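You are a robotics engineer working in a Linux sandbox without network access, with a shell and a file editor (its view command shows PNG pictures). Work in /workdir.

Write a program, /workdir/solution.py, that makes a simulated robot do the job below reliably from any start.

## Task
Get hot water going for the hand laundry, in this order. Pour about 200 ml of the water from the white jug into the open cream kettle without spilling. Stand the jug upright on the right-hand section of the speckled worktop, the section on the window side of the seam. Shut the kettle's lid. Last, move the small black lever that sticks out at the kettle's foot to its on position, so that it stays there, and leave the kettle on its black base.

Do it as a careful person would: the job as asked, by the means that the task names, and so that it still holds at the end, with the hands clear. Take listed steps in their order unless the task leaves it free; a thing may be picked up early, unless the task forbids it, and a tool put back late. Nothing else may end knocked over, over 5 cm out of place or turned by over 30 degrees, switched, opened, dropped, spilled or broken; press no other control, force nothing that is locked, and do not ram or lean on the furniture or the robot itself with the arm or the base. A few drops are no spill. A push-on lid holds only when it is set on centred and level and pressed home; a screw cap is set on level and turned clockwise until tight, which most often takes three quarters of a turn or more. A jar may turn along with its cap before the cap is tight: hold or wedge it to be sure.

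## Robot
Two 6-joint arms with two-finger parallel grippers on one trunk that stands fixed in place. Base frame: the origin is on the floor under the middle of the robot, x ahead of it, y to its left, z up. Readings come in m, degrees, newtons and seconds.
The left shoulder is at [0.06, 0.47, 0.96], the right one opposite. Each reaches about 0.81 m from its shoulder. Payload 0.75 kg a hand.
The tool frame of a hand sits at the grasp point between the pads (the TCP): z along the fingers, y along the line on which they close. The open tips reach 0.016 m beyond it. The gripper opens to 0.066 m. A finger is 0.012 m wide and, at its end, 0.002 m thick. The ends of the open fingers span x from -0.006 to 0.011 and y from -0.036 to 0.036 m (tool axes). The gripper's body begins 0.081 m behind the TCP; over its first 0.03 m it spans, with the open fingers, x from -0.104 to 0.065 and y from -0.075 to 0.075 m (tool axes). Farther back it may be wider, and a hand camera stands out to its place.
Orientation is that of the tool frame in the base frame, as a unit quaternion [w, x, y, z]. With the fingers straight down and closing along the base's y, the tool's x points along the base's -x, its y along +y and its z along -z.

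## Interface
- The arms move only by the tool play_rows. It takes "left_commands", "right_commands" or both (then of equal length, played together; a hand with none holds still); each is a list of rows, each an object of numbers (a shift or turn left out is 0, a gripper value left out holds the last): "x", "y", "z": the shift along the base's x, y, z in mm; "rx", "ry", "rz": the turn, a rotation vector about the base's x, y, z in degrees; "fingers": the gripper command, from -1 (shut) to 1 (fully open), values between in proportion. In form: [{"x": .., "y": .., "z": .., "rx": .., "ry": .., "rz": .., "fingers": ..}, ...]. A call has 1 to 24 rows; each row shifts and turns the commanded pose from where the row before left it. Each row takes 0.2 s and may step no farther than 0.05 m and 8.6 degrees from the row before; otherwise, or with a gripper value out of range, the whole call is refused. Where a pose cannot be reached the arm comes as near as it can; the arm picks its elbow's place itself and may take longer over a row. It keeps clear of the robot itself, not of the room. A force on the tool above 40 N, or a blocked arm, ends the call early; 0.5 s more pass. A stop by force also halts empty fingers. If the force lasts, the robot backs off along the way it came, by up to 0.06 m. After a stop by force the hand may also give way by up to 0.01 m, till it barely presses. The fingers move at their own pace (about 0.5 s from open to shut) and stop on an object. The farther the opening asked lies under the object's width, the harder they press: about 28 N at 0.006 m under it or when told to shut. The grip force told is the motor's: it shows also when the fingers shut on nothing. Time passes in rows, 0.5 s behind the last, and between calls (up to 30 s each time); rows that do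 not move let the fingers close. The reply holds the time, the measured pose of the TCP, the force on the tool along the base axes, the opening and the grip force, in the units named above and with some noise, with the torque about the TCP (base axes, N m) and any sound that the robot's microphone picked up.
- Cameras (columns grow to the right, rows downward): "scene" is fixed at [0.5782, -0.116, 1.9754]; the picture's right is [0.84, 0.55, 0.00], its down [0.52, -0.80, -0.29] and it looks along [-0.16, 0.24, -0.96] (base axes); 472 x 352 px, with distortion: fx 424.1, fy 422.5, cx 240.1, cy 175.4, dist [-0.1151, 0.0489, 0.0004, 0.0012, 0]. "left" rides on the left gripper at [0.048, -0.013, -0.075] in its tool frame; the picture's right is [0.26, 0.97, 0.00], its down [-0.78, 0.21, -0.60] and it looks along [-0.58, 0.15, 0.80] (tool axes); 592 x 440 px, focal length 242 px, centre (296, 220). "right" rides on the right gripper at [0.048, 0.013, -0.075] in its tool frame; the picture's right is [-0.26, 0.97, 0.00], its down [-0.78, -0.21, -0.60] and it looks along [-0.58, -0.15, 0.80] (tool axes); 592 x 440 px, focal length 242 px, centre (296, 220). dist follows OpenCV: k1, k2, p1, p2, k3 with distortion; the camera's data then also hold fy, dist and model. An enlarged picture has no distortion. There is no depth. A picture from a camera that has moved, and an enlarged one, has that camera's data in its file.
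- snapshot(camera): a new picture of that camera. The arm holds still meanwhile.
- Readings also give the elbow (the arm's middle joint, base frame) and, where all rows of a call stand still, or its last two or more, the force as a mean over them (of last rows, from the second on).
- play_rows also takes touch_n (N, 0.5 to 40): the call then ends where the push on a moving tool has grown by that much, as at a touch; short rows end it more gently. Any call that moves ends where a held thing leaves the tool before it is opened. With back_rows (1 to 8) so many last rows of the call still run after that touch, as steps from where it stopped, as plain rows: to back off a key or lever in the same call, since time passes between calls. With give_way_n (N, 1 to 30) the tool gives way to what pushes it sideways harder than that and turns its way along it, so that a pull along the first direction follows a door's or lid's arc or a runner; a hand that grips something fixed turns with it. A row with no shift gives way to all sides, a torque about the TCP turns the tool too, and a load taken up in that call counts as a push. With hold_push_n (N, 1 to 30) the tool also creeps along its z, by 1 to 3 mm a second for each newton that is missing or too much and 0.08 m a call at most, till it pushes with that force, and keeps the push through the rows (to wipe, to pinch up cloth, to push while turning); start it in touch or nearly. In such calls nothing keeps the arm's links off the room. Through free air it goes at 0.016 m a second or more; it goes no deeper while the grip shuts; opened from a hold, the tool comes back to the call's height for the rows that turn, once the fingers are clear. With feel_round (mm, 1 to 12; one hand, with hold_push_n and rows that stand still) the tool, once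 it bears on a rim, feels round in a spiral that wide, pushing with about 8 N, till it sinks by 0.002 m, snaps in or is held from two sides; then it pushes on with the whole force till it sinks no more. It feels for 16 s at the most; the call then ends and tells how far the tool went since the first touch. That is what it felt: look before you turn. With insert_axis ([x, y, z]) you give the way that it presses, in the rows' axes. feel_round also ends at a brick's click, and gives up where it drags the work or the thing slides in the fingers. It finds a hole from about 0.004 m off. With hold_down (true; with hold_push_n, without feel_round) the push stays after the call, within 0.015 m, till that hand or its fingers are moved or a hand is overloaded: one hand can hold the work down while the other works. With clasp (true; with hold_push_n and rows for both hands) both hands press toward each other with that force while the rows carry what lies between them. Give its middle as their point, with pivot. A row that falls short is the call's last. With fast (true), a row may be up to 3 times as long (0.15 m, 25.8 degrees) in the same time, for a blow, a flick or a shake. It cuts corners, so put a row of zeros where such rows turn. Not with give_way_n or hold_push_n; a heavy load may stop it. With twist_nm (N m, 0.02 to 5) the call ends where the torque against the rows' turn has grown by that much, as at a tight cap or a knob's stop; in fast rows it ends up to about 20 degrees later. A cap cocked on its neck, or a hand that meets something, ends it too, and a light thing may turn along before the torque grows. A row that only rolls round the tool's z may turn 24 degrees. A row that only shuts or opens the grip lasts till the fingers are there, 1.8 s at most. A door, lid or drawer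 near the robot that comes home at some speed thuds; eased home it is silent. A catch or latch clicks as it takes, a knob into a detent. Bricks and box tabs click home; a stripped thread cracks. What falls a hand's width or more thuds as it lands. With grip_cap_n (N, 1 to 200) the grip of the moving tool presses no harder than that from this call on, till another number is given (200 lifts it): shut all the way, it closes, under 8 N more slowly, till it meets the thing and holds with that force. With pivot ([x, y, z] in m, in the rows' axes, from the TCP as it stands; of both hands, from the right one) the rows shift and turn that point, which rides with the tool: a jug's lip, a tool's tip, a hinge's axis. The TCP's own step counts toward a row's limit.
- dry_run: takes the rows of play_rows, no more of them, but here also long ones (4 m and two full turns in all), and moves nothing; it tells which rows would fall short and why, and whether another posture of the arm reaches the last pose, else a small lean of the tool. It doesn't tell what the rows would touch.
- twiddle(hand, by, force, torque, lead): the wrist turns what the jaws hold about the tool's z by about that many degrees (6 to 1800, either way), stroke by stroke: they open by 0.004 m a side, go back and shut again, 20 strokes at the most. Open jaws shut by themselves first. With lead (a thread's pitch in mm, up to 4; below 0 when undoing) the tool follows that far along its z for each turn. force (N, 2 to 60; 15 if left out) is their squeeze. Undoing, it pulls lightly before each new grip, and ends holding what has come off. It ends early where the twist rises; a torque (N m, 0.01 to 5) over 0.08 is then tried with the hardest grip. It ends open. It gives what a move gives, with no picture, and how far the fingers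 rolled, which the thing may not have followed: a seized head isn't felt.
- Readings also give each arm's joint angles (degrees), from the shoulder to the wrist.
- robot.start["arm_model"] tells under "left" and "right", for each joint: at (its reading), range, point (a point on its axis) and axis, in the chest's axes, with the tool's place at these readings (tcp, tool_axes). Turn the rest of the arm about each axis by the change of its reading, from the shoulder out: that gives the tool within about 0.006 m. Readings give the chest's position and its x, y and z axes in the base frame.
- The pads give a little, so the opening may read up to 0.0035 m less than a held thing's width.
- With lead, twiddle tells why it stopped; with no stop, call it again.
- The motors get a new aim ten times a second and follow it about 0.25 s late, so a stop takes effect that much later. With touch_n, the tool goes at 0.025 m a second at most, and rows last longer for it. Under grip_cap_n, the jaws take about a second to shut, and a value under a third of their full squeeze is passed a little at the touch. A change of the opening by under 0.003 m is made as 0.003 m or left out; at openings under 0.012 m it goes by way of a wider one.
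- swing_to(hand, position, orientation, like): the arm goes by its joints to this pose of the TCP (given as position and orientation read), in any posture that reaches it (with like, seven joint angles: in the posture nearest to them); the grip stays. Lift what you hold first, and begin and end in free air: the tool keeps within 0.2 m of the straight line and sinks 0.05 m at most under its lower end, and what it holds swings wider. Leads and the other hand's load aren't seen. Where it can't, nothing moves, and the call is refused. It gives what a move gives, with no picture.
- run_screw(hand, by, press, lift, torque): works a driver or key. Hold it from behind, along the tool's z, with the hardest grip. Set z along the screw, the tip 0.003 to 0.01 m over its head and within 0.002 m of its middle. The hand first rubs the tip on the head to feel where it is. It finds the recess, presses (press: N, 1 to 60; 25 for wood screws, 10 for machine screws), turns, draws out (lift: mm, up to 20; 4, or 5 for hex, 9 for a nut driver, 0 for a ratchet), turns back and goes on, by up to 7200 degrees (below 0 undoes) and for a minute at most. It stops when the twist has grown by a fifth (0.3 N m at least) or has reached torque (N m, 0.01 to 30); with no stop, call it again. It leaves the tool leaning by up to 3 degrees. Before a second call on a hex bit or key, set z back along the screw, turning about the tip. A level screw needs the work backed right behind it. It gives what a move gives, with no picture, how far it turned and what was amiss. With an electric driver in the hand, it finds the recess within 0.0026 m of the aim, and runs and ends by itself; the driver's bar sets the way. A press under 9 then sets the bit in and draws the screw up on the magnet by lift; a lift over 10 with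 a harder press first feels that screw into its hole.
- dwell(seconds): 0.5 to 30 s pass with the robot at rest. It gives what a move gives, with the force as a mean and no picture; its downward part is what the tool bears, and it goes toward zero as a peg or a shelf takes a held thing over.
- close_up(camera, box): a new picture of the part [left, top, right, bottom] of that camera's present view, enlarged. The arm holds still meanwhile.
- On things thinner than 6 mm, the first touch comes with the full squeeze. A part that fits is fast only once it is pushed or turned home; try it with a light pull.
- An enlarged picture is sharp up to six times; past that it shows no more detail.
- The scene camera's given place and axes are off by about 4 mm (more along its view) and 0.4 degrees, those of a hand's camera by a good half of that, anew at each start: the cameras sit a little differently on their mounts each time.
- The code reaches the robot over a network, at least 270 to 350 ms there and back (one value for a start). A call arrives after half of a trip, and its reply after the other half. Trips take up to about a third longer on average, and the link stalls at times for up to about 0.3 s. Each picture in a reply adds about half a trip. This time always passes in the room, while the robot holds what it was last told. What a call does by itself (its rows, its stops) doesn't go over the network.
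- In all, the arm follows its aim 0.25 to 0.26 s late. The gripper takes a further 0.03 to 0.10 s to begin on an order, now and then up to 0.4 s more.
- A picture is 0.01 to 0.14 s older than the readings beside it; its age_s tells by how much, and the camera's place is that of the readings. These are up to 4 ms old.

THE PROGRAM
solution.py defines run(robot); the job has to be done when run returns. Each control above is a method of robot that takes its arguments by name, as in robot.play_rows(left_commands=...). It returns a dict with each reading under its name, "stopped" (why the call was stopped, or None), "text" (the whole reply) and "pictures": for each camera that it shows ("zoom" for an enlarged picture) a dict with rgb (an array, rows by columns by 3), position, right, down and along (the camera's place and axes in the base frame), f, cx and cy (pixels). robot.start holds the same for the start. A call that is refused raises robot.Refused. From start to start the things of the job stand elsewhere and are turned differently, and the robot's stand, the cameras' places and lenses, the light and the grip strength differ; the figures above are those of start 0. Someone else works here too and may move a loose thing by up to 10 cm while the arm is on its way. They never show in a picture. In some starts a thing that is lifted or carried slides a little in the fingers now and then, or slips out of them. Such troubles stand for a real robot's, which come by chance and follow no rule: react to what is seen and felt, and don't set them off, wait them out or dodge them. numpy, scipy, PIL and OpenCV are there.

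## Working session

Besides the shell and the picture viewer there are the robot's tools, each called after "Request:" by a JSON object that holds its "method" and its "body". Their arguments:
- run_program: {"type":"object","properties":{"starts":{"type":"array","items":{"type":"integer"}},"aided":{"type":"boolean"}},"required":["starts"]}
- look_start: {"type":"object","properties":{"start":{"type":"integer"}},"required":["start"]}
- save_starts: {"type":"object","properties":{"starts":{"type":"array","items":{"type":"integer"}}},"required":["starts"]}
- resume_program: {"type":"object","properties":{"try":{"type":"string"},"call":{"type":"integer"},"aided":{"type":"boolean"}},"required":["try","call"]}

Start 0 reads:
time: 0.0
left_position: [0.2718, 0.2281, 1.1892]
left_orientation: [-0.004, 0.0, 1.0, 0.004]
left_ft_force: [0.6, 0.1, -0.5]
left_wrist_torque: [-0.02, -0.03, 0.01]
left_grip_width: 0.066
left_finger_force: 0.0
left_joint angles: [48.8, -1.4, 0.0, 66.2, 0.0, 115.8, 48.7]
left_elbow: [0.094, 0.4311, 1.261]
right_position: [0.3007, -0.4697, 1.158]
right_orientation: [-0.003, -0.001, 1.0, 0.001]
right_ft_force: [0.2, -0.1, -0.4]
right_wrist_torque: [-0.02, 0.05, -0.03]
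right_grip_width: 0.066
right_finger_force: 0.2
right_joint angles: [0.0, -19.3, 0.0, 90.9, 0.1, 108.8, -0.1]
right_elbow: [0.017, -0.4699, 1.263]
chest position: [-0.0001, -0.0001, 0.96]
chest axes: [[1.0, 0.0, 0.0], [0.0, 1.0, 0.0], [0.0, 0.0, 1.0]]
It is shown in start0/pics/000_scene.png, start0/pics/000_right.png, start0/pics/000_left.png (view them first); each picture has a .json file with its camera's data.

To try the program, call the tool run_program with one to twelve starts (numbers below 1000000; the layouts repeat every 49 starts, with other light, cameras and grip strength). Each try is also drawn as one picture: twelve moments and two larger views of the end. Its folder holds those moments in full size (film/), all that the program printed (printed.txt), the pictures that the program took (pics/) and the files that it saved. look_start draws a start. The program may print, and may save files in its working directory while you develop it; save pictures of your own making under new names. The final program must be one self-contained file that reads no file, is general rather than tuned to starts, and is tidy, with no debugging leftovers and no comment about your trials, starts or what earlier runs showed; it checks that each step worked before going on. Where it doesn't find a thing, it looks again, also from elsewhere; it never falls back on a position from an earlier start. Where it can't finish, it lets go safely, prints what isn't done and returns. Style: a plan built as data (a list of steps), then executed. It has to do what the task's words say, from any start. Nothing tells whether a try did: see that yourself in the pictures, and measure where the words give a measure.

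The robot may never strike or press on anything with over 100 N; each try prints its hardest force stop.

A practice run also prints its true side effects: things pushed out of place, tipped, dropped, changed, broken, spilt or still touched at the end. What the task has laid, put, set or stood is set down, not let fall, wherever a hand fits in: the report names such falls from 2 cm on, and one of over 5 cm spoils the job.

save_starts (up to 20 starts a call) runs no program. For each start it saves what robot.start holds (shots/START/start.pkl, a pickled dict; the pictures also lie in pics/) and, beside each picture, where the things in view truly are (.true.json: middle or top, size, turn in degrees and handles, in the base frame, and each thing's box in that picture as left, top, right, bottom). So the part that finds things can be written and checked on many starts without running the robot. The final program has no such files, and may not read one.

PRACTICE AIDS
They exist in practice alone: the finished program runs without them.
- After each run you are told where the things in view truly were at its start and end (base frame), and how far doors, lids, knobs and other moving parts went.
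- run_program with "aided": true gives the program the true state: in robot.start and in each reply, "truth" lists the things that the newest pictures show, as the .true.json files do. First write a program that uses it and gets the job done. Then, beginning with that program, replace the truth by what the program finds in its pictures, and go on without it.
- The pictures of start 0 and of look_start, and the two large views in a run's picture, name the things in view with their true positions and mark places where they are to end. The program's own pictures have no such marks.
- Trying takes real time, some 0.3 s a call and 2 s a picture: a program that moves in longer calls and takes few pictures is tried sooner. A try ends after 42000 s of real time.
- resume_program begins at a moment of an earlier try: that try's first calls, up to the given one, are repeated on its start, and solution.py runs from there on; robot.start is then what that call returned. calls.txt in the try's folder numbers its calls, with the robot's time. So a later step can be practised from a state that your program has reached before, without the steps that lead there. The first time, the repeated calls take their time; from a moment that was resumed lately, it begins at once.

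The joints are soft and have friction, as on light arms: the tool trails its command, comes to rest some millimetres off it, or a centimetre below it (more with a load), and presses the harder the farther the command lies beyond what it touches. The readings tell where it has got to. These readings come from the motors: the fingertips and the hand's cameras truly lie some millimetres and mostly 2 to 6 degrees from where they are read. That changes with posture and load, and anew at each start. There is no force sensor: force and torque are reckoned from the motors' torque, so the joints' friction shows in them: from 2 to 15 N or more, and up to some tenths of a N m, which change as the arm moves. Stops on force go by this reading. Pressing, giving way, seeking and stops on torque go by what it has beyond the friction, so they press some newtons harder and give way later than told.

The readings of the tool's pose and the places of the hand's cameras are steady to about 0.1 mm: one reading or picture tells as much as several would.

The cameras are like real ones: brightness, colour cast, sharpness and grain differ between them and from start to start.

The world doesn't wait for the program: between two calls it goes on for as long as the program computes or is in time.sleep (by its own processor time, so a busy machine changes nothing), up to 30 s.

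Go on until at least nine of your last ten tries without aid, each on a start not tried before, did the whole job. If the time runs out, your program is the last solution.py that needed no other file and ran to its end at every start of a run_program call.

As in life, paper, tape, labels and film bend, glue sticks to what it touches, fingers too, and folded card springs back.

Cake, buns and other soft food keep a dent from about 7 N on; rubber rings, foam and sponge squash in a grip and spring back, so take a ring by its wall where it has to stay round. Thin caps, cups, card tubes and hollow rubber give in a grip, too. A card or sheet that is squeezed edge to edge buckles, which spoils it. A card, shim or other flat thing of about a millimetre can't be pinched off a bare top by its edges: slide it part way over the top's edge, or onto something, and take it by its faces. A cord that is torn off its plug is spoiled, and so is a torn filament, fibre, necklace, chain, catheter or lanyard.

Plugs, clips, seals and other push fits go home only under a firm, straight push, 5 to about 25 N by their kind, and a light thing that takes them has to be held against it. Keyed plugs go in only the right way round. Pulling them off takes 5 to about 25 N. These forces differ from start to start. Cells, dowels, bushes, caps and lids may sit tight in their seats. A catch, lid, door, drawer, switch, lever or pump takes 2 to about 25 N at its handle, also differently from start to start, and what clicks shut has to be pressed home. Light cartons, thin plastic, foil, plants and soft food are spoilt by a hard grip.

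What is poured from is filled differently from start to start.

```bash
cd /workdir; ls -laR . | head -50; cat start0/pics/*.json; nproc; free -g; python3 -c "import cv2, scipy, numpy; print(cv2.__version__, scipy.__version__, numpy.__version__)"; python3 --version
```

```text
.:
total 16
drwxr-xr-x  4 agent agent 4096 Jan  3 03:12 .
drwxr-xr-x 22 root  root  4096 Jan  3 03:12 ..
drwxr-xr-x  2 agent agent 4096 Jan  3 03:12 pics
drwxr-xr-x  3 agent agent 4096 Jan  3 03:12 start0

./pics:
total 8
drwxr-xr-x 2 agent agent 4096 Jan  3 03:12 .
drwxr-xr-x 4 agent agent 4096 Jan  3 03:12 ..

./start0:
total 12
drwxr-xr-x 3 agent agent 4096 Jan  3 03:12 .
drwxr-xr-x 4 agent agent 4096 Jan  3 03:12 ..
drwxr-xr-x 2 agent agent 4096 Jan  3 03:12 pics

./start0/pics:
total 1012
drwxr-xr-x 2 agent agent   4096 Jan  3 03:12 .
drwxr-xr-x 3 agent agent   4096 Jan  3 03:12 ..
-rw-r--r-- 1 agent agent    197 Jan  1  1970 000_left.json
-rw-r--r-- 1 agent agent 395941 Jan  1  1970 000_left.png
-rw-r--r-- 1 agent agent    197 Jan  1  1970 000_right.json
-rw-r--r-- 1 agent agent 386967 Jan  1  1970 000_right.png
-rw-r--r-- 1 agent agent    273 Jan  1  1970 000_scene.json
-rw-r--r-- 1 agent agent 227532 Jan  1  1970 000_scene.png
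{"position": [0.2257, 0.2144, 1.2648], "right": [-0.2565, 0.9665, 0.0116], "down": [0.7804, 0.1999, 0.5926], "along": [0.5704, 0.161, -0.8055], "f": 242.5, "cx": 296.0, "cy": 220.0, "age_s": 0.048}{"position": [0.2533, -0.4578, 1.233], "right": [0.2536, 0.9673, 0.0007], "down": [0.7808, -0.205, 0.5901], "along": [0.571, -0.1491, -0.8073], "f": 242.5, "cx": 296.0, "cy": 220.0, "age_s": 0.021}{"position": [0.5782, -0.116, 1.9754], "right": [0.8372, 0.547, 0.0], "down": [0.5242, -0.8024, -0.2852], "along": [-0.156, 0.2388, -0.9585], "f": 424.1, "cx": 240.1, "cy": 175.4, "fy": 422.5, "dist": [-0.1151, 0.0489, 0.0004, 0.0012, 0], "model": "radial", "age_s": 0.045}2
               total        used        free      shared  buff/cache   available
Mem:               3           0           3           0           0           3
Swap:              0           0           0
4.12.0 1.16.1 2.3.5
Python 3.13.15
```

View /workdir/start0/pics/000_scene.png

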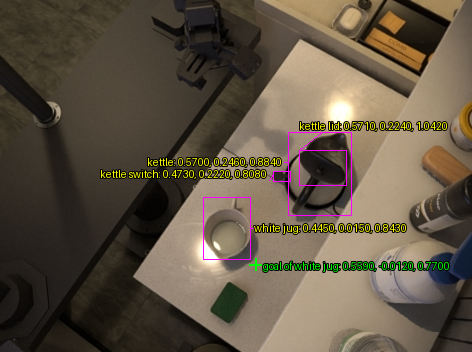

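View /workdir/start0/pics/000_right.png

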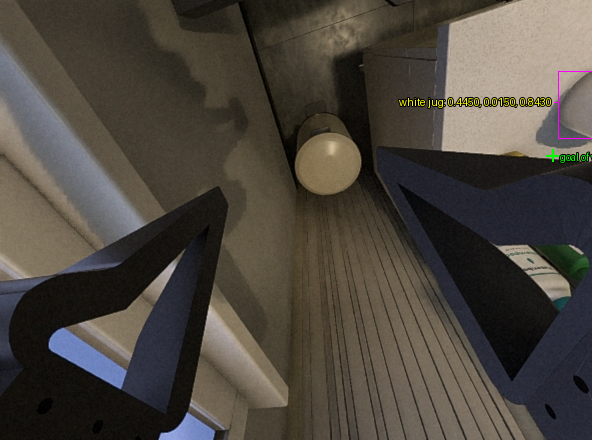

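View /workdir/start0/pics/000_left.png

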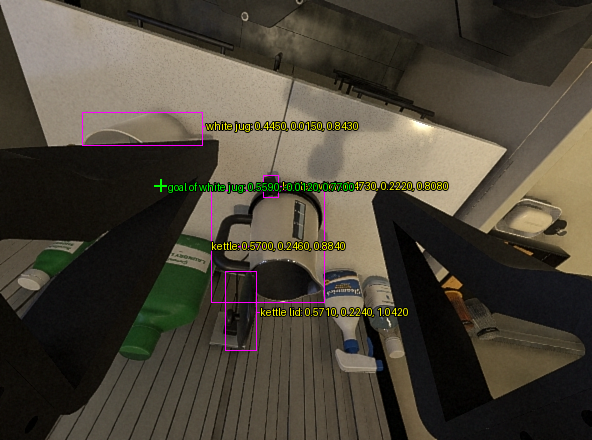

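Request:
{"method": "save_starts", "body": {"starts": [0,1,2,3,4,5,6,7,8,9,10,11,12,13,14,15,16,17,18,19]}}

```text
shots/0: start.pkl, pics/000_scene.true.json, pics/000_right.true.json, pics/000_left.true.json
shots/1: start.pkl, pics/000_scene.true.json, pics/000_right.true.json, pics/000_left.true.json
shots/2: start.pkl, pics/000_scene.true.json, pics/000_right.true.json, pics/000_left.true.json
shots/3: start.pkl, pics/000_scene.true.json, pics/000_right.true.json, pics/000_left.true.json
shots/4: start.pkl, pics/000_scene.true.json, pics/000_right.true.json, pics/000_left.true.json
shots/5: start.pkl, pics/000_scene.true.json, pics/000_right.true.json, pics/000_left.true.json
shots/6: start.pkl, pics/000_scene.true.json, pics/000_right.true.json, pics/000_left.true.json
shots/7: start.pkl, pics/000_scene.true.json, pics/000_right.true.json, pics/000_left.true.json
shots/8: start.pkl, pics/000_scene.true.json, pics/000_right.true.json, pics/000_left.true.json
shots/9: start.pkl, pics/000_scene.true.json, pics/000_right.true.json, pics/000_left.true.json
shots/10: start.pkl, pics/000_scene.true.json, pics/000_right.true.json, pics/000_left.true.json
shots/11: start.pkl, pics/000_scene.true.json, pics/000_right.true.json, pics/000_left.true.json
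shots/12: start.pkl, pics/000_scene.true.json, pics/000_right.true.json, pics/000_left.true.json
shots/13: start.pkl, pics/000_scene.true.json, pics/000_right.true.json, pics/000_left.true.json
shots/14: start.pkl, pics/000_scene.true.json, pics/000_right.true.json, pics/000_left.true.json
shots/15: start.pkl, pics/000_scene.true.json, pics/000_right.true.json, pics/000_left.true.json
shots/16: start.pkl, pics/000_scene.true.json, pics/000_right.true.json, pics/000_left.true.json
shots/17: start.pkl, pics/000_scene.true.json, pics/000_right.true.json, pics/000_left.true.json
shots/18: start.pkl, pics/000_scene.true.json, pics/000_right.true.json, pics/000_left.true.json
shots/19: start.pkl, pics/000_scene.true.json, pics/000_right.true.json, pics/000_left.true.json
```

```bash
cd /workdir; ls -R shots/0; for f in shots/0/pics/*.true.json; do echo $f; cat $f; echo; done; python3 -c "
import pickle,pprint
s=pickle.load(open('shots/0/start.pkl','rb'))
for k,v in s.items():
    if k=='pictures':
        for c,p in v.items(): print(c,{a:(b.shape if a=='rgb' else b) for a,b in p.items()})
    else: print(k); pprint.pprint(v,width=200)
"
```

```text
shots/0:
pics
start.pkl

shots/0/pics:
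000_left.json
000_left.png
000_left.true.json
000_right.json
000_right.png
000_right.true.json
000_scene.json
000_scene.png
000_scene.true.json
shots/0/pics/000_left.true.json
{"time_s": 0.0, "things": [{"name": "white jug", "centre": [0.445, 0.015, 0.843], "size": [0.161, 0.12, 0.145], "yaw": 112.0, "tilt": 0, "foot_top_z": [0.77, 0.915], "box": [82, 112, 202, 145]}, {"name": "kettle", "centre": [0.57, 0.246, 0.884], "size": [0.219, 0.156, 0.196], "yaw": -90.0, "tilt": 0, "foot_top_z": [0.786, 0.982], "handles": [[0.57, 0.152, 0.899]], "box": [211, 190, 324, 302]}, {"name": "wash cupboard worktop", "top": [0.559, -0.012, 0.77], "size": [0.452, 0.53], "yaw": -90.0}, {"name": "kettle lid", "centre": [0.571, 0.224, 1.042], "handles": [[0.57, 0.203, 1.062]], "moves": "turns", "axis": [1.0, 0.0, 0.0], "pivot": [0.57, 0.216, 0.985], "now": 81.8, "shut_open": [0.0, 82.0], "box": [225, 271, 256, 350]}, {"name": "kettle switch", "centre": [0.473, 0.222, 0.808], "handles": [[0.469, 0.219, 0.812]], "moves": "turns", "axis": [0.5, -0.87, 0.0], "pivot": [0.507, 0.241, 0.808], "now": 0.0, "shut_open": [0.0, 14.0], "box": [263, 175, 278, 197]}]}
shots/0/pics/000_right.true.json
{"time_s": 0.0, "things": [{"name": "white jug", "centre": [0.445, 0.015, 0.843], "size": [0.161, 0.12, 0.145], "yaw": 112.0, "tilt": 0, "foot_top_z": [0.77, 0.915], "box": [558, 71, 592, 138]}, {"name": "kettle", "centre": [0.57, 0.246, 0.884], "size": [0.219, 0.156, 0.196], "yaw": -90.0, "tilt": 0, "foot_top_z": [0.786, 0.982], "handles": [[0.57, 0.152, 0.899]]}, {"name": "wash cupboard worktop", "top": [0.559, -0.012, 0.77], "size": [0.452, 0.53], "yaw": -90.0}, {"name": "kettle lid", "centre": [0.571, 0.224, 1.042], "handles": [[0.57, 0.203, 1.062]], "moves": "turns", "axis": [1.0, 0.0, 0.0], "pivot": [0.57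, 0.216, 0.985], "now": 81.8, "shut_open": [0.0, 82.0]}, {"name": "kettle switch", "centre": [0.473, 0.222, 0.808], "handles": [[0.469, 0.219, 0.812]], "moves": "turns", "axis": [0.5, -0.87, 0.0], "pivot": [0.507, 0.241, 0.808], "now": 0.0, "shut_open": [0.0, 14.0]}]}
shots/0/pics/000_scene.true.json
{"time_s": 0.0, "things": [{"name": "white jug", "centre": [0.445, 0.015, 0.843], "size": [0.161, 0.12, 0.145], "yaw": 112.0, "tilt": 0, "foot_top_z": [0.77, 0.915], "box": [203, 197, 250, 259]}, {"name": "kettle", "centre": [0.57, 0.246, 0.884], "size": [0.219, 0.156, 0.196], "yaw": -90.0, "tilt": 0, "foot_top_z": [0.786, 0.982], "handles": [[0.57, 0.152, 0.899]], "box": [288, 132, 351, 215]}, {"name": "wash cupboard worktop", "top": [0.559, -0.012, 0.77], "size": [0.452, 0.53], "yaw": -90.0}, {"name": "kettle lid", "centre": [0.571, 0.224, 1.042], "handles": [[0.57, 0.203, 1.062]], "moves": "turns", "axis": [1.0, 0.0, 0.0], "pivot": [0.57, 0.216, 0.985], "now": 81.8, "shut_open": [0.0, 82.0], "box": [299, 150, 346, 185]}, {"name": "kettle switch", "centre": [0.473, 0.222, 0.808], "handles": [[0.469, 0.219, 0.812]], "moves": "turns", "axis": [0.5, -0.87, 0.0], "pivot": [0.507, 0.241, 0.808], "now": 0.0, "shut_open": [0.0, 14.0], "box": [273, 171, 290, 181]}]}
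stopped
None
text
('time: 0.0\n'
 'left_position: [0.2718, 0.2281, 1.1892]\n'
 'left_orientation: [-0.004, 0.0, 1.0, 0.004]\n'
 'left_ft_force: [0.6, 0.1, -0.5]\n'
 'left_wrist_torque: [-0.02, -0.03, 0.01]\n'
 'left_grip_width: 0.066\n'
 'left_finger_force: 0.0\n'
 'left_joint angles: [48.8, -1.4, 0.0, 66.2, 0.0, 115.8, 48.7]\n'
 'left_elbow: [0.094, 0.4311, 1.261]\n'
 'right_position: [0.3007, -0.4697, 1.158]\n'
 'right_orientation: [-0.003, -0.001, 1.0, 0.001]\n'
 'right_ft_force: [0.2, -0.1, -0.4]\n'
 'right_wrist_torque: [-0.02, 0.05, -0.03]\n'
 'right_grip_width: 0.066\n'
 'right_finger_force: 0.2\n'
 'right_joint angles: [0.0, -19.3, 0.0, 90.9, 0.1, 108.8, -0.1]\n'
 'right_elbow: [0.017, -0.4699, 1.263]\n'
 'chest position: [-0.0001, -0.0001, 0.96]\n'
 'chest axes: [[1.0, 0.0, 0.0], [0.0, 1.0, 0.0], [0.0, 0.0, 1.0]]')
time
0.0
left_position
[0.2718, 0.2281, 1.1892]
left_orientation
[-0.004, 0.0, 1.0, 0.004]
left_ft_force
[0.6, 0.1, -0.5]
left_wrist_torque
[-0.02, -0.03, 0.01]
left_grip_width
0.066
left_finger_force
0.0
left_joint angles
[48.8, -1.4, 0.0, 66.2, 0.0, 115.8, 48.7]
left_elbow
[0.094, 0.4311, 1.261]
right_position
[0.3007, -0.4697, 1.158]
right_orientation
[-0.003, -0.001, 1.0, 0.001]
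right_ft_force
[0.2, -0.1, -0.4]
right_wrist_torque
[-0.02, 0.05, -0.03]
right_grip_width
0.066
right_finger_force
0.2
right_joint angles
[0.0, -19.3, 0.0, 90.9, 0.1, 108.8, -0.1]
right_elbow
[0.017, -0.4699, 1.263]
chest position
[-0.0001, -0.0001, 0.96]
chest axes
[[1.0, 0.0, 0.0], [0.0, 1.0, 0.0], [0.0, 0.0, 1.0]]
scene {'position': array([ 0.5782, -0.116 ,  1.9754]), 'right': array([0.8372, 0.547 , 0.    ]), 'down': array([ 0.5242, -0.8024, -0.2852]), 'along': array([-0.156 ,  0.2388, -0.9585]), 'f': 424.1, 'cx': 240.1, 'cy': 175.4, 'fy': 422.5, 'dist': array([-0.1151,  0.0489,  0.0004,  0.0012,  0.    ]), 'model': 'radial', 'age_s': 0.045, 'rgb': (352, 472, 3)}
right {'position': array([ 0.2533, -0.4578,  1.233 ]), 'right': array([2.536e-01, 9.673e-01, 7.000e-04]), 'down': array([ 0.7808, -0.205 ,  0.5901]), 'along': array([ 0.571 , -0.1491, -0.8073]), 'f': 242.5, 'cx': 296.0, 'cy': 220.0, 'age_s': 0.021, 'rgb': (440, 592, 3)}
left {'position': array([0.2257, 0.2144, 1.2648]), 'right': array([-0.2565,  0.9665,  0.0116]), 'down': array([0.7804, 0.1999, 0.5926]), 'along': array([ 0.5704,  0.161 , -0.8055]), 'f': 242.5, 'cx': 296.0, 'cy': 220.0, 'age_s': 0.048, 'rgb': (440, 592, 3)}
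arm_model
{'left': {'at': [48.82, -1.38, 0.0, 66.24, -0.02, 115.79, 48.74],
          'axis': [[0.0, 0.0, -1.0], [0.7526, 0.6584, 0.0], [0.0, 0.0, 0.0], [0.7526, 0.6584, 0.0], [-0.5961, 0.6814, -0.4248], [0.7525, 0.6585, 0.0003], [0.0073, -0.0088, 0.9999]],
          'point': [[0.06, 0.47, -0.048], [0.06, 0.47, 0.0], [0.06, 0.47, 0.0], [0.0944, 0.4306, 0.3013], [0.2137, 0.2944, 0.3863], [0.2733, 0.2262, 0.4288], [0.2725, 0.2271, 0.324]],
          'range': [[-175.0, 175.0], [-104.0, 70.0], [0.0, 0.0], [2.0, 178.0], [-175.0, 175.0], [-105.0, 126.0], [-175.0, 175.0]],
          'slides': [False, False, False, False, False, False, False],
          'tcp': [0.2719, 0.228, 0.2291],
          'tool_axes': [[-1.0, 0.0005, 0.0065], [0.0005, 1.0, 0.0088], [-0.0065, 0.0088, -0.9999]]},
 'right': {'at': [-0.04, -19.26, 0.0, 90.85, 0.1, 108.81, -0.13],
           'axis': [[0.0, 0.0, 1.0], [0.0007, 1.0, 0.0], [0.0, 0.0, 0.0], [0.0007, 1.0, 0.0], [0.9488, -0.0007, 0.3157], [0.0001, 1.0, 0.0016], [-0.007, 0.0016, -1.0]],
           'point': [[0.06, -0.47, -0.0481], [0.06, -0.47, 0.0], [0.06, -0.47, 0.0], [0.0173, -0.47, 0.3029], [0.207, -0.4701, 0.366], [0.3019, -0.4702, 0.3976], [0.3012, -0.47, 0.2928]],
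           'range': [[-175.0, 175.0], [-104.0, 70.0], [0.0, 0.0], [2.0, 178.0], [-175.0, 175.0], [-105.0, 126.0], [-175.0, 175.0]],
           'slides': [False, False, False, False, False, False, False],
           'tcp': [0.3006, -0.4698, 0.1978],
           'tool_axes': [[-1.0, -0.0014, 0.0062], [-0.0013, 1.0, 0.0016], [-0.0062, 0.0016, -1.0]]}}
```

Request:
{"method": "save_starts", "body": {"starts": [20,21,22,23,24,25,26,27,28,29,30,31,32,33,34,35,36,37,38,39]}}

```text
shots/20: start.pkl, pics/000_scene.true.json, pics/000_right.true.json, pics/000_left.true.json
shots/21: start.pkl, pics/000_scene.true.json, pics/000_right.true.json, pics/000_left.true.json
shots/22: start.pkl, pics/000_scene.true.json, pics/000_right.true.json, pics/000_left.true.json
shots/23: start.pkl, pics/000_scene.true.json, pics/000_right.true.json, pics/000_left.true.json
shots/24: start.pkl, pics/000_scene.true.json, pics/000_right.true.json, pics/000_left.true.json
shots/25: start.pkl, pics/000_scene.true.json, pics/000_right.true.json, pics/000_left.true.json
shots/26: start.pkl, pics/000_scene.true.json, pics/000_right.true.json, pics/000_left.true.json
shots/27: start.pkl, pics/000_scene.true.json, pics/000_right.true.json, pics/000_left.true.json
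shots/28: start.pkl, pics/000_scene.true.json, pics/000_right.true.json, pics/000_left.true.json
shots/29: start.pkl, pics/000_scene.true.json, pics/000_right.true.json, pics/000_left.true.json
shots/30: start.pkl, pics/000_scene.true.json, pics/000_right.true.json, pics/000_left.true.json
shots/31: start.pkl, pics/000_scene.true.json, pics/000_right.true.json, pics/000_left.true.json
shots/32: start.pkl, pics/000_scene.true.json, pics/000_right.true.json, pics/000_left.true.json
shots/33: start.pkl, pics/000_scene.true.json, pics/000_right.true.json, pics/000_left.true.json
shots/34: start.pkl, pics/000_scene.true.json, pics/000_right.true.json, pics/000_left.true.json
shots/35: start.pkl, pics/000_scene.true.json, pics/000_right.true.json, pics/000_left.true.json
shots/36: start.pkl, pics/000_scene.true.json, pics/000_right.true.json, pics/000_left.true.json
shots/37: start.pkl, pics/000_scene.true.json, pics/000_right.true.json, pics/000_left.true.json
shots/38: start.pkl, pics/000_scene.true.json, pics/000_right.true.json, pics/000_left.true.json
shots/39: start.pkl, pics/000_scene.true.json, pics/000_right.true.json, pics/000_left.true.json
```

```bash
cd /workdir; cat > summ.py <<'E'
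import json,pickle,sys,glob,os
import numpy as np
for s in sorted(int(d) for d in os.listdir('shots')):
    t={x['name']:x for x in json.load(open(f'shots/{s}/pics/000_scene.true.json'))['things']}
    st=pickle.load(open(f'shots/{s}/start.pkl','rb'))
    j=t.get('white jug');k=t.get('kettle');w=t.get('wash cupboard worktop');l=t.get('kettle lid');sw=t.get('kettle switch')
    print(s,'jug',j['centre'],j['size'],j['yaw'],j['foot_top_z'],'| k',k['centre'],k['size'],k['yaw'],k['foot_top_z'],'| w',w['top'],w['size'],w['yaw'])
    print('    lid',l['pivot'],l['axis'],l['now'],l['shut_open'],'sw',sw['handles'],sw['axis'],sw['shut_open'],'cam',st['pictures']['scene']['position'], [n for n in t if n not in ('white jug','kettle','wash cupboard worktop','kettle lid','kettle switch')], st['left_position'], st['right_position'])
E
python3 summ.py
```

```text
0 jug [0.445, 0.015, 0.843] [0.161, 0.12, 0.145] 112.0 [0.77, 0.915] | k [0.57, 0.246, 0.884] [0.219, 0.156, 0.196] -90.0 [0.786, 0.982] | w [0.559, -0.012, 0.77] [0.452, 0.53] -90.0
    lid [0.57, 0.216, 0.985] [1.0, 0.0, 0.0] 81.8 [0.0, 82.0] sw [[0.469, 0.219, 0.812]] [0.5, -0.87, 0.0] [0.0, 14.0] cam [ 0.5782 -0.116   1.9754] [] [0.2718, 0.2281, 1.1892] [0.3007, -0.4697, 1.158]
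1 jug [0.551, -0.036, 0.843] [0.161, 0.12, 0.145] -41.0 [0.77, 0.915] | k [0.57, 0.196, 0.884] [0.219, 0.156, 0.196] -90.0 [0.786, 0.982] | w [0.559, -0.062, 0.77] [0.452, 0.53] -90.0
    lid [0.57, 0.166, 0.985] [1.0, 0.0, 0.0] 81.8 [0.0, 82.0] sw [[0.469, 0.169, 0.812]] [0.5, -0.87, 0.0] [0.0, 14.0] cam [ 0.5988 -0.0771  1.9571] [] [0.3097, 0.2822, 1.1893] [0.3005, -0.4705, 1.158]
2 jug [0.36, 0.006, 0.843] [0.161, 0.12, 0.145] 69.0 [0.77, 0.915] | k [0.57, 0.196, 0.884] [0.219, 0.156, 0.196] -90.0 [0.786, 0.982] | w [0.559, -0.062, 0.77] [0.452, 0.53] -90.0
    lid [0.57, 0.166, 0.985] [1.0, 0.0, 0.0] 81.8 [0.0, 82.0] sw [[0.469, 0.169, 0.812]] [0.5, -0.87, 0.0] [0.0, 14.0] cam [ 0.5047 -0.2684  1.9792] [] [0.2724, 0.2278, 1.1893] [0.3001, -0.4704, 1.1577]
3 jug [0.453, -0.024, 0.843] [0.161, 0.12, 0.145] 143.0 [0.77, 0.915] | k [0.57, 0.196, 0.884] [0.219, 0.156, 0.196] -90.0 [0.786, 0.982] | w [0.559, -0.062, 0.77] [0.452, 0.53] -90.0
    lid [0.57, 0.166, 0.985] [1.0, 0.0, 0.0] 81.8 [0.0, 82.0] sw [[0.469, 0.169, 0.812]] [0.5, -0.87, 0.0] [0.0, 14.0] cam [ 0.7019 -0.2331  1.9312] [] [0.2818, 0.215, 1.2095] [0.3001, -0.47, 1.1574]
4 jug [0.537, -0.06, 0.843] [0.161, 0.12, 0.145] -2.0 [0.77, 0.915] | k [0.57, 0.196, 0.884] [0.219, 0.156, 0.196] -90.0 [0.786, 0.982] | w [0.559, -0.062, 0.77] [0.452, 0.53] -90.0
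    lid [0.57, 0.166, 0.985] [1.0, 0.0, 0.0] 81.8 [0.0, 82.0] sw [[0.469, 0.169, 0.812]] [0.5, -0.87, 0.0] [0.0, 14.0] cam [ 0.6492 -0.1889  1.9428] [] [0.2818, 0.2159, 1.1888] [0.3003, -0.4702, 1.1577]
5 jug [0.358, 0.018, 0.843] [0.161, 0.12, 0.145] 91.0 [0.77, 0.915] | k [0.57, 0.246, 0.884] [0.219, 0.156, 0.196] -90.0 [0.786, 0.982] | w [0.559, -0.012, 0.77] [0.452, 0.53] -90.0
    lid [0.57, 0.216, 0.985] [1.0, 0.0, 0.0] 81.8 [0.0, 82.0] sw [[0.469, 0.219, 0.812]] [0.5, -0.87, 0.0] [0.0, 14.0] cam [ 0.2131 -0.2775  1.9212] [] [0.3016, 0.2898, 1.1896] [0.2997, -0.4703, 1.1578]
6 jug [0.337, -0.04, 0.843] [0.161, 0.12, 0.145] 166.0 [0.77, 0.915] | k [0.52, 0.246, 0.884] [0.219, 0.156, 0.196] -90.0 [0.786, 0.982] | w [0.509, -0.012, 0.77] [0.452, 0.53] -90.0
    lid [0.52, 0.216, 0.985] [1.0, 0.0, 0.0] 81.8 [0.0, 82.0] sw [[0.419, 0.219, 0.812]] [0.5, -0.87, 0.0] [0.0, 14.0] cam [ 0.5398 -0.0263  1.9646] ['body butter jar', 'nail brush'] [0.3014, 0.2912, 1.1893] [0.3005, -0.4702, 1.1578]
7 jug [0.369, 0.075, 0.843] [0.161, 0.12, 0.145] -17.0 [0.77, 0.915] | k [0.57, 0.196, 0.884] [0.219, 0.156, 0.196] -90.0 [0.786, 0.982] | w [0.559, -0.062, 0.77] [0.452, 0.53] -90.0
    lid [0.57, 0.166, 0.985] [1.0, 0.0, 0.0] 81.8 [0.0, 82.0] sw [[0.469, 0.169, 0.812]] [0.5, -0.87, 0.0] [0.0, 14.0] cam [ 0.353  -0.2206  1.9797] [] [0.2896, 0.2047, 1.1889] [0.3001, -0.4697, 1.1576]
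8 jug [0.434, -0.036, 0.843] [0.161, 0.12, 0.145] -44.0 [0.77, 0.915] | k [0.57, 0.196, 0.884] [0.219, 0.156, 0.196] -90.0 [0.786, 0.982] | w [0.559, -0.062, 0.77] [0.452, 0.53] -90.0
    lid [0.57, 0.166, 0.985] [1.0, 0.0, 0.0] 81.8 [0.0, 82.0] sw [[0.469, 0.169, 0.812]] [0.5, -0.87, 0.0] [0.0, 14.0] cam [ 0.5896 -0.0692  1.9704] [] [0.2684, 0.2317, 1.1893] [0.3, -0.4702, 1.1577]
9 jug [0.367, -0.001, 0.843] [0.161, 0.12, 0.145] 8.0 [0.77, 0.915] | k [0.57, 0.196, 0.884] [0.219, 0.156, 0.196] -90.0 [0.786, 0.982] | w [0.559, -0.062, 0.77] [0.452, 0.53] -90.0
    lid [0.57, 0.166, 0.985] [1.0, 0.0, 0.0] 81.8 [0.0, 82.0] sw [[0.469, 0.169, 0.812]] [0.5, -0.87, 0.0] [0.0, 14.0] cam [ 0.304  -0.3557  1.9436] [] [0.2761, 0.2222, 1.1894] [0.3003, -0.47, 1.1576]
10 jug [0.335, 0.014, 0.843] [0.161, 0.12, 0.145] 9.0 [0.77, 0.915] | k [0.52, 0.196, 0.884] [0.219, 0.156, 0.196] -90.0 [0.786, 0.982] | w [0.509, -0.062, 0.77] [0.452, 0.53] -90.0
    lid [0.52, 0.166, 0.985] [1.0, 0.0, 0.0] 81.8 [0.0, 82.0] sw [[0.419, 0.169, 0.812]] [0.5, -0.87, 0.0] [0.0, 14.0] cam [ 0.5524 -0.312   1.9521] ['body butter jar'] [0.2895, 0.2049, 1.1887] [0.3, -0.4703, 1.1577]
11 jug [0.369, 0.033, 0.843] [0.161, 0.12, 0.145] 129.0 [0.77, 0.915] | k [0.57, 0.196, 0.884] [0.219, 0.156, 0.196] -90.0 [0.786, 0.982] | w [0.559, -0.062, 0.77] [0.452, 0.53] -90.0
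    lid [0.57, 0.166, 0.985] [1.0, 0.0, 0.0] 81.8 [0.0, 82.0] sw [[0.469, 0.169, 0.812]] [0.5, -0.87, 0.0] [0.0, 14.0] cam [ 0.0126 -0.3108  2.2306] [] [0.2788, 0.2188, 1.189] [0.3002, -0.4699, 1.1581]
12 jug [0.521, -0.04, 0.843] [0.161, 0.12, 0.145] 61.0 [0.77, 0.915] | k [0.57, 0.196, 0.884] [0.219, 0.156, 0.196] -90.0 [0.786, 0.982] | w [0.559, -0.062, 0.77] [0.452, 0.53] -90.0
    lid [0.57, 0.166, 0.985] [1.0, 0.0, 0.0] 81.8 [0.0, 82.0] sw [[0.469, 0.169, 0.812]] [0.5, -0.87, 0.0] [0.0, 14.0] cam [ 0.2628 -0.3217  1.8896] [] [0.2804, 0.2173, 1.1893] [0.3001, -0.4695, 1.1581]
13 jug [0.385, 0.005, 0.843] [0.161, 0.12, 0.145] -14.0 [0.77, 0.915] | k [0.52, 0.246, 0.884] [0.219, 0.156, 0.196] -90.0 [0.786, 0.982] | w [0.509, -0.012, 0.77] [0.452, 0.53] -90.0
    lid [0.52, 0.216, 0.985] [1.0, 0.0, 0.0] 81.8 [0.0, 82.0] sw [[0.419, 0.219, 0.812]] [0.5, -0.87, 0.0] [0.0, 14.0] cam [ 0.5564 -0.0896  1.9561] ['body butter jar'] [0.2924, 0.3001, 1.1892] [0.3003, -0.4704, 1.1576]
14 jug [0.368, 0.015, 0.843] [0.161, 0.12, 0.145] 149.0 [0.77, 0.915] | k [0.57, 0.196, 0.884] [0.219, 0.156, 0.196] -90.0 [0.786, 0.982] | w [0.559, -0.062, 0.77] [0.452, 0.53] -90.0
    lid [0.57, 0.166, 0.985] [1.0, 0.0, 0.0] 81.8 [0.0, 82.0] sw [[0.469, 0.169, 0.812]] [0.5, -0.87, 0.0] [0.0, 14.0] cam [ 0.583  -0.136   1.9832] [] [0.3005, 0.2916, 1.1897] [0.3001, -0.4704, 1.1576]
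15 jug [0.604, -0.015, 0.843] [0.161, 0.12, 0.145] -87.0 [0.77, 0.915] | k [0.57, 0.196, 0.884] [0.219, 0.156, 0.196] -90.0 [0.786, 0.982] | w [0.559, -0.062, 0.77] [0.452, 0.53] -90.0
    lid [0.57, 0.166, 0.985] [1.0, 0.0, 0.0] 81.8 [0.0, 82.0] sw [[0.469, 0.169, 0.812]] [0.5, -0.87, 0.0] [0.0, 14.0] cam [ 0.4707 -0.2345  1.9465] [] [0.3028, 0.2888, 1.1893] [0.3002, -0.471, 1.158]
16 jug [0.408, -0.047, 0.843] [0.161, 0.12, 0.145] -11.0 [0.77, 0.915] | k [0.57, 0.196, 0.884] [0.219, 0.156, 0.196] -90.0 [0.786, 0.982] | w [0.559, -0.062, 0.77] [0.452, 0.53] -90.0
    lid [0.57, 0.166, 0.985] [1.0, 0.0, 0.0] 81.8 [0.0, 82.0] sw [[0.469, 0.169, 0.812]] [0.5, -0.87, 0.0] [0.0, 14.0] cam [ 0.6303 -0.1281  1.972 ] [] [0.2909, 0.2026, 1.1892] [0.3002, -0.47, 1.1584]
17 jug [0.385, -0.061, 0.843] [0.161, 0.12, 0.145] -143.0 [0.77, 0.915] | k [0.57, 0.196, 0.884] [0.219, 0.156, 0.196] -90.0 [0.786, 0.982] | w [0.559, -0.062, 0.77] [0.452, 0.53] -90.0
    lid [0.57, 0.166, 0.985] [1.0, 0.0, 0.0] 81.8 [0.0, 82.0] sw [[0.469, 0.169, 0.812]] [0.5, -0.87, 0.0] [0.0, 14.0] cam [0.2555 0.1082 1.9345] [] [0.273, 0.2267, 1.1892] [0.3002, -0.4702, 1.1574]
18 jug [0.525, -0.026, 0.843] [0.161, 0.12, 0.145] 67.0 [0.77, 0.915] | k [0.57, 0.196, 0.884] [0.219, 0.156, 0.196] -90.0 [0.786, 0.982] | w [0.559, -0.062, 0.77] [0.452, 0.53] -90.0
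    lid [0.57, 0.166, 0.985] [1.0, 0.0, 0.0] 81.8 [0.0, 82.0] sw [[0.469, 0.169, 0.812]] [0.5, -0.87, 0.0] [0.0, 14.0] cam [0.2446 0.0263 1.9096] [] [0.3116, 0.2802, 1.1893] [0.3001, -0.471, 1.158]
19 jug [0.354, 0.012, 0.843] [0.161, 0.12, 0.145] -144.0 [0.77, 0.915] | k [0.52, 0.246, 0.884] [0.219, 0.156, 0.196] -90.0 [0.786, 0.982] | w [0.509, -0.012, 0.77] [0.452, 0.53] -90.0
    lid [0.52, 0.216, 0.985] [1.0, 0.0, 0.0] 81.8 [0.0, 82.0] sw [[0.419, 0.219, 0.812]] [0.5, -0.87, 0.0] [0.0, 14.0] cam [ 0.3251 -0.2132  1.9425] [] [0.2923, 0.3489, 1.1892] [0.2997, -0.4708, 1.1572]
20 jug [0.359, -0.066, 0.843] [0.161, 0.12, 0.145] 170.0 [0.77, 0.915] | k [0.52, 0.196, 0.884] [0.219, 0.156, 0.196] -90.0 [0.786, 0.982] | w [0.509, -0.062, 0.77] [0.452, 0.53] -90.0
    lid [0.52, 0.166, 0.985] [1.0, 0.0, 0.0] 81.8 [0.0, 82.0] sw [[0.419, 0.169, 0.812]] [0.5, -0.87, 0.0] [0.0, 14.0] cam [ 0.1138 -0.1756  2.276 ] ['body butter jar'] [0.2868, 0.2087, 1.1892] [0.3005, -0.4699, 1.1575]
21 jug [0.354, 0.068, 0.843] [0.161, 0.12, 0.145] 163.0 [0.77, 0.915] | k [0.57, 0.196, 0.884] [0.219, 0.156, 0.196] -90.0 [0.786, 0.982] | w [0.559, -0.062, 0.77] [0.452, 0.53] -90.0
    lid [0.57, 0.166, 0.985] [1.0, 0.0, 0.0] 81.8 [0.0, 82.0] sw [[0.469, 0.169, 0.812]] [0.5, -0.87, 0.0] [0.0, 14.0] cam [0.5666 0.1147 1.9684] [] [0.2695, 0.2307, 1.1889] [0.3001, -0.4704, 1.1575]
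22 jug [0.496, -0.032, 0.843] [0.161, 0.12, 0.145] 111.0 [0.77, 0.915] | k [0.57, 0.196, 0.884] [0.219, 0.156, 0.196] -90.0 [0.786, 0.982] | w [0.559, -0.062, 0.77] [0.452, 0.53] -90.0
    lid [0.57, 0.166, 0.985] [1.0, 0.0, 0.0] 81.8 [0.0, 82.0] sw [[0.469, 0.169, 0.812]] [0.5, -0.87, 0.0] [0.0, 14.0] cam [0.6435 0.0775 1.9383] [] [0.2916, 0.2017, 1.1897] [0.3005, -0.4705, 1.1578]
23 jug [0.525, -0.041, 0.843] [0.161, 0.12, 0.145] 82.0 [0.77, 0.915] | k [0.57, 0.196, 0.884] [0.219, 0.156, 0.196] -90.0 [0.786, 0.982] | w [0.559, -0.062, 0.77] [0.452, 0.53] -90.0
    lid [0.57, 0.166, 0.985] [1.0, 0.0, 0.0] 81.8 [0.0, 82.0] sw [[0.469, 0.169, 0.812]] [0.5, -0.87, 0.0] [0.0, 14.0] cam [ 0.5894 -0.1295  1.9586] [] [0.3026, 0.2895, 1.189] [0.3003, -0.4696, 1.1576]
24 jug [0.477, 0.025, 0.843] [0.161, 0.12, 0.145] -63.0 [0.77, 0.915] | k [0.52, 0.246, 0.884] [0.219, 0.156, 0.196] -90.0 [0.786, 0.982] | w [0.509, -0.012, 0.77] [0.452, 0.53] -90.0
    lid [0.52, 0.216, 0.985] [1.0, 0.0, 0.0] 81.8 [0.0, 82.0] sw [[0.419, 0.219, 0.812]] [0.5, -0.87, 0.0] [0.0, 14.0] cam [ 0.6131 -0.0296  1.9531] ['body butter jar'] [0.2985, 0.3317, 1.19] [0.3006, -0.47, 1.1578]
25 jug [0.521, 0.031, 0.843] [0.161, 0.12, 0.145] -25.0 [0.77, 0.915] | k [0.52, 0.246, 0.884] [0.219, 0.156, 0.196] -90.0 [0.786, 0.982] | w [0.509, -0.012, 0.77] [0.452, 0.53] -90.0
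    lid [0.52, 0.216, 0.985] [1.0, 0.0, 0.0] 81.8 [0.0, 82.0] sw [[0.419, 0.219, 0.812]] [0.5, -0.87, 0.0] [0.0, 14.0] cam [ 0.6519 -0.1981  1.9343] [] [0.2702, 0.3201, 1.1893] [0.3005, -0.4706, 1.1575]
26 jug [0.549, -0.039, 0.843] [0.161, 0.12, 0.145] -144.0 [0.77, 0.915] | k [0.57, 0.196, 0.884] [0.219, 0.156, 0.196] -90.0 [0.786, 0.982] | w [0.559, -0.062, 0.77] [0.452, 0.53] -90.0
    lid [0.57, 0.166, 0.985] [1.0, 0.0, 0.0] 81.8 [0.0, 82.0] sw [[0.469, 0.169, 0.812]] [0.5, -0.87, 0.0] [0.0, 14.0] cam [0.2862 0.0039 1.9245] [] [0.279, 0.2196, 1.1893] [0.3, -0.4702, 1.1569]
27 jug [0.446, 0.012, 0.843] [0.161, 0.12, 0.145] 71.0 [0.77, 0.915] | k [0.57, 0.246, 0.884] [0.219, 0.156, 0.196] -90.0 [0.786, 0.982] | w [0.559, -0.012, 0.77] [0.452, 0.53] -90.0
    lid [0.57, 0.216, 0.985] [1.0, 0.0, 0.0] 81.8 [0.0, 82.0] sw [[0.469, 0.219, 0.812]] [0.5, -0.87, 0.0] [0.0, 14.0] cam [ 0.3429 -0.1901  1.9513] [] [0.2776, 0.2205, 1.1884] [0.3001, -0.4705, 1.1578]
28 jug [0.504, -0.032, 0.843] [0.161, 0.12, 0.145] 77.0 [0.77, 0.915] | k [0.52, 0.196, 0.884] [0.219, 0.156, 0.196] -90.0 [0.786, 0.982] | w [0.509, -0.062, 0.77] [0.452, 0.53] -90.0
    lid [0.52, 0.166, 0.985] [1.0, 0.0, 0.0] 81.8 [0.0, 82.0] sw [[0.419, 0.169, 0.812]] [0.5, -0.87, 0.0] [0.0, 14.0] cam [ 0.2564 -0.185   1.9272] ['body butter jar'] [0.2991, 0.2937, 1.189] [0.3003, -0.4704, 1.158]
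29 jug [0.369, 0.005, 0.843] [0.161, 0.12, 0.145] 7.0 [0.77, 0.915] | k [0.52, 0.246, 0.884] [0.219, 0.156, 0.196] -90.0 [0.786, 0.982] | w [0.509, -0.012, 0.77] [0.452, 0.53] -90.0
    lid [0.52, 0.216, 0.985] [1.0, 0.0, 0.0] 81.8 [0.0, 82.0] sw [[0.419, 0.219, 0.812]] [0.5, -0.87, 0.0] [0.0, 14.0] cam [ 0.5098 -0.0773  1.9653] [] [0.27, 0.2299, 1.1889] [0.3002, -0.4703, 1.1578]
30 jug [0.321, 0.097, 0.843] [0.161, 0.12, 0.145] 21.0 [0.77, 0.915] | k [0.52, 0.246, 0.884] [0.219, 0.156, 0.196] -90.0 [0.786, 0.982] | w [0.509, -0.012, 0.77] [0.452, 0.53] -90.0
    lid [0.52, 0.216, 0.985] [1.0, 0.0, 0.0] 81.8 [0.0, 82.0] sw [[0.419, 0.219, 0.812]] [0.5, -0.87, 0.0] [0.0, 14.0] cam [0.1272 0.0839 1.9225] [] [0.2811, 0.3103, 1.1896] [0.3001, -0.4694, 1.1582]
31 jug [0.521, -0.049, 0.843] [0.161, 0.12, 0.145] 79.0 [0.77, 0.915] | k [0.57, 0.196, 0.884] [0.219, 0.156, 0.196] -90.0 [0.786, 0.982] | w [0.559, -0.062, 0.77] [0.452, 0.53] -90.0
    lid [0.57, 0.166, 0.985] [1.0, 0.0, 0.0] 81.8 [0.0, 82.0] sw [[0.469, 0.169, 0.812]] [0.5, -0.87, 0.0] [0.0, 14.0] cam [ 5.8540e-01 -1.5000e-03  1.9561e+00] [] [0.2944, 0.1978, 1.1888] [0.3005, -0.4701, 1.1582]
32 jug [0.389, 0.049, 0.843] [0.161, 0.12, 0.145] -79.0 [0.77, 0.915] | k [0.57, 0.196, 0.884] [0.219, 0.156, 0.196] -90.0 [0.786, 0.982] | w [0.559, -0.062, 0.77] [0.452, 0.53] -90.0
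    lid [0.57, 0.166, 0.985] [1.0, 0.0, 0.0] 81.8 [0.0, 82.0] sw [[0.469, 0.169, 0.812]] [0.5, -0.87, 0.0] [0.0, 14.0] cam [0.5126 0.1184 1.9647] [] [0.2993, 0.2924, 1.1898] [0.3002, -0.47, 1.1576]
33 jug [0.312, 0.094, 0.843] [0.161, 0.12, 0.145] 150.0 [0.77, 0.915] | k [0.52, 0.196, 0.884] [0.219, 0.156, 0.196] -90.0 [0.786, 0.982] | w [0.509, -0.062, 0.77] [0.452, 0.53] -90.0
    lid [0.52, 0.166, 0.985] [1.0, 0.0, 0.0] 81.8 [0.0, 82.0] sw [[0.419, 0.169, 0.812]] [0.5, -0.87, 0.0] [0.0, 14.0] cam [0.1722 0.0274 1.9474] ['nail brush'] [0.3105, 0.2816, 1.2101] [0.3003, -0.4694, 1.1569]
34 jug [0.413, -0.12, 0.843] [0.161, 0.12, 0.145] -91.0 [0.77, 0.915] | k [0.57, 0.196, 0.884] [0.219, 0.156, 0.196] -90.0 [0.786, 0.982] | w [0.559, -0.062, 0.77] [0.452, 0.53] -90.0
    lid [0.57, 0.166, 0.985] [1.0, 0.0, 0.0] 81.8 [0.0, 82.0] sw [[0.469, 0.169, 0.812]] [0.5, -0.87, 0.0] [0.0, 14.0] cam [ 0.5898 -0.1094  1.9727] [] [0.2922, 0.2016, 1.1896] [0.2999, -0.4703, 1.1573]
35 jug [0.403, -0.038, 0.843] [0.161, 0.12, 0.145] 116.0 [0.77, 0.915] | k [0.57, 0.196, 0.884] [0.219, 0.156, 0.196] -90.0 [0.786, 0.982] | w [0.559, -0.062, 0.77] [0.452, 0.53] -90.0
    lid [0.57, 0.166, 0.985] [1.0, 0.0, 0.0] 81.8 [0.0, 82.0] sw [[0.469, 0.169, 0.812]] [0.5, -0.87, 0.0] [0.0, 14.0] cam [ 0.3068 -0.2978  1.9344] [] [0.287, 0.2088, 1.1895] [0.3001, -0.4701, 1.1575]
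36 jug [0.401, -0.078, 0.843] [0.161, 0.12, 0.145] 27.0 [0.77, 0.915] | k [0.57, 0.196, 0.884] [0.219, 0.156, 0.196] -90.0 [0.786, 0.982] | w [0.559, -0.062, 0.77] [0.452, 0.53] -90.0
    lid [0.57, 0.166, 0.985] [1.0, 0.0, 0.0] 81.8 [0.0, 82.0] sw [[0.469, 0.169, 0.812]] [0.5, -0.87, 0.0] [0.0, 14.0] cam [ 0.253  -0.2444  1.9426] [] [0.2791, 0.2196, 1.1893] [0.2997, -0.4698, 1.1575]
37 jug [0.587, -0.06, 0.843] [0.161, 0.12, 0.145] -9.0 [0.77, 0.915] | k [0.57, 0.196, 0.884] [0.219, 0.156, 0.196] -90.0 [0.786, 0.982] | w [0.559, -0.062, 0.77] [0.452, 0.53] -90.0
    lid [0.57, 0.166, 0.985] [1.0, 0.0, 0.0] 81.8 [0.0, 82.0] sw [[0.469, 0.169, 0.812]] [0.5, -0.87, 0.0] [0.0, 14.0] cam [ 0.1031 -0.0292  2.2376] [] [0.2796, 0.2177, 1.1885] [0.3002, -0.4705, 1.1579]
38 jug [0.5, -0.023, 0.843] [0.161, 0.12, 0.145] 112.0 [0.77, 0.915] | k [0.57, 0.196, 0.884] [0.219, 0.156, 0.196] -90.0 [0.786, 0.982] | w [0.559, -0.062, 0.77] [0.452, 0.53] -90.0
    lid [0.57, 0.166, 0.985] [1.0, 0.0, 0.0] 81.8 [0.0, 82.0] sw [[0.469, 0.169, 0.812]] [0.5, -0.87, 0.0] [0.0, 14.0] cam [ 0.1713 -0.077   1.8887] [] [0.2673, 0.2336, 1.1888] [0.3002, -0.4702, 1.1577]
39 jug [0.577, 0.017, 0.843] [0.161, 0.12, 0.145] 81.0 [0.77, 0.915] | k [0.57, 0.246, 0.884] [0.219, 0.156, 0.196] -90.0 [0.786, 0.982] | w [0.559, -0.012, 0.77] [0.452, 0.53] -90.0
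    lid [0.57, 0.216, 0.985] [1.0, 0.0, 0.0] 81.8 [0.0, 82.0] sw [[0.469, 0.219, 0.812]] [0.5, -0.87, 0.0] [0.0, 14.0] cam [ 0.4186 -0.1584  1.9724] [] [0.3114, 0.2801, 1.1893] [0.2999, -0.4696, 1.1577]
```

```bash
cd /workdir; mkdir -p v; cat > mont.py <<'E'
import sys,cv2,numpy as np
def mont(files,out,cols=4,scale=1.0,labels=None):
    ims=[]
    for i,f in enumerate(files):
        im=cv2.imread(f) if isinstance(f,str) else f.copy()
        if scale!=1: im=cv2.resize(im,None,fx=scale,fy=scale,interpolation=cv2.INTER_AREA if scale<1 else cv2.INTER_CUBIC)
        if labels: cv2.putText(im,str(labels[i]),(4,18),0,0.55,(0,255,255),2)
        ims.append(im)
    h=max(i.shape[0] for i in ims);w=max(i.shape[1] for i in ims)
    rows=(len(ims)+cols-1)//cols
    M=np.zeros((rows*h,cols*w,3),np.uint8)
    for i,im in enumerate(ims):
        r,c=divmod(i,cols);M[r*h:r*h+im.shape[0],c*w:c*w+im.shape[1]]=im
    cv2.imwrite(out,M)
if __name__=='__main__':
    out=sys.argv[1];cols=int(sys.argv[2]);sc=float(sys.argv[3]);fs=sys.argv[4:]
    mont(fs,out,cols,sc,[f.replace('shots/','').replace('/pics/','/')[-24:-4] for f in fs])
E
python3 mont.py v/m1.png 4 1 $(for i in $(seq 0 11); do echo shots/$i/pics/000_scene.png; done)
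python3 mont.py v/m2.png 4 1 $(for i in $(seq 12 23); do echo shots/$i/pics/000_scene.png; done)
python3 mont.py v/m3.png 4 1 $(for i in $(seq 24 39); do echo shots/$i/pics/000_scene.png; done)
```

```text
(no output)
```

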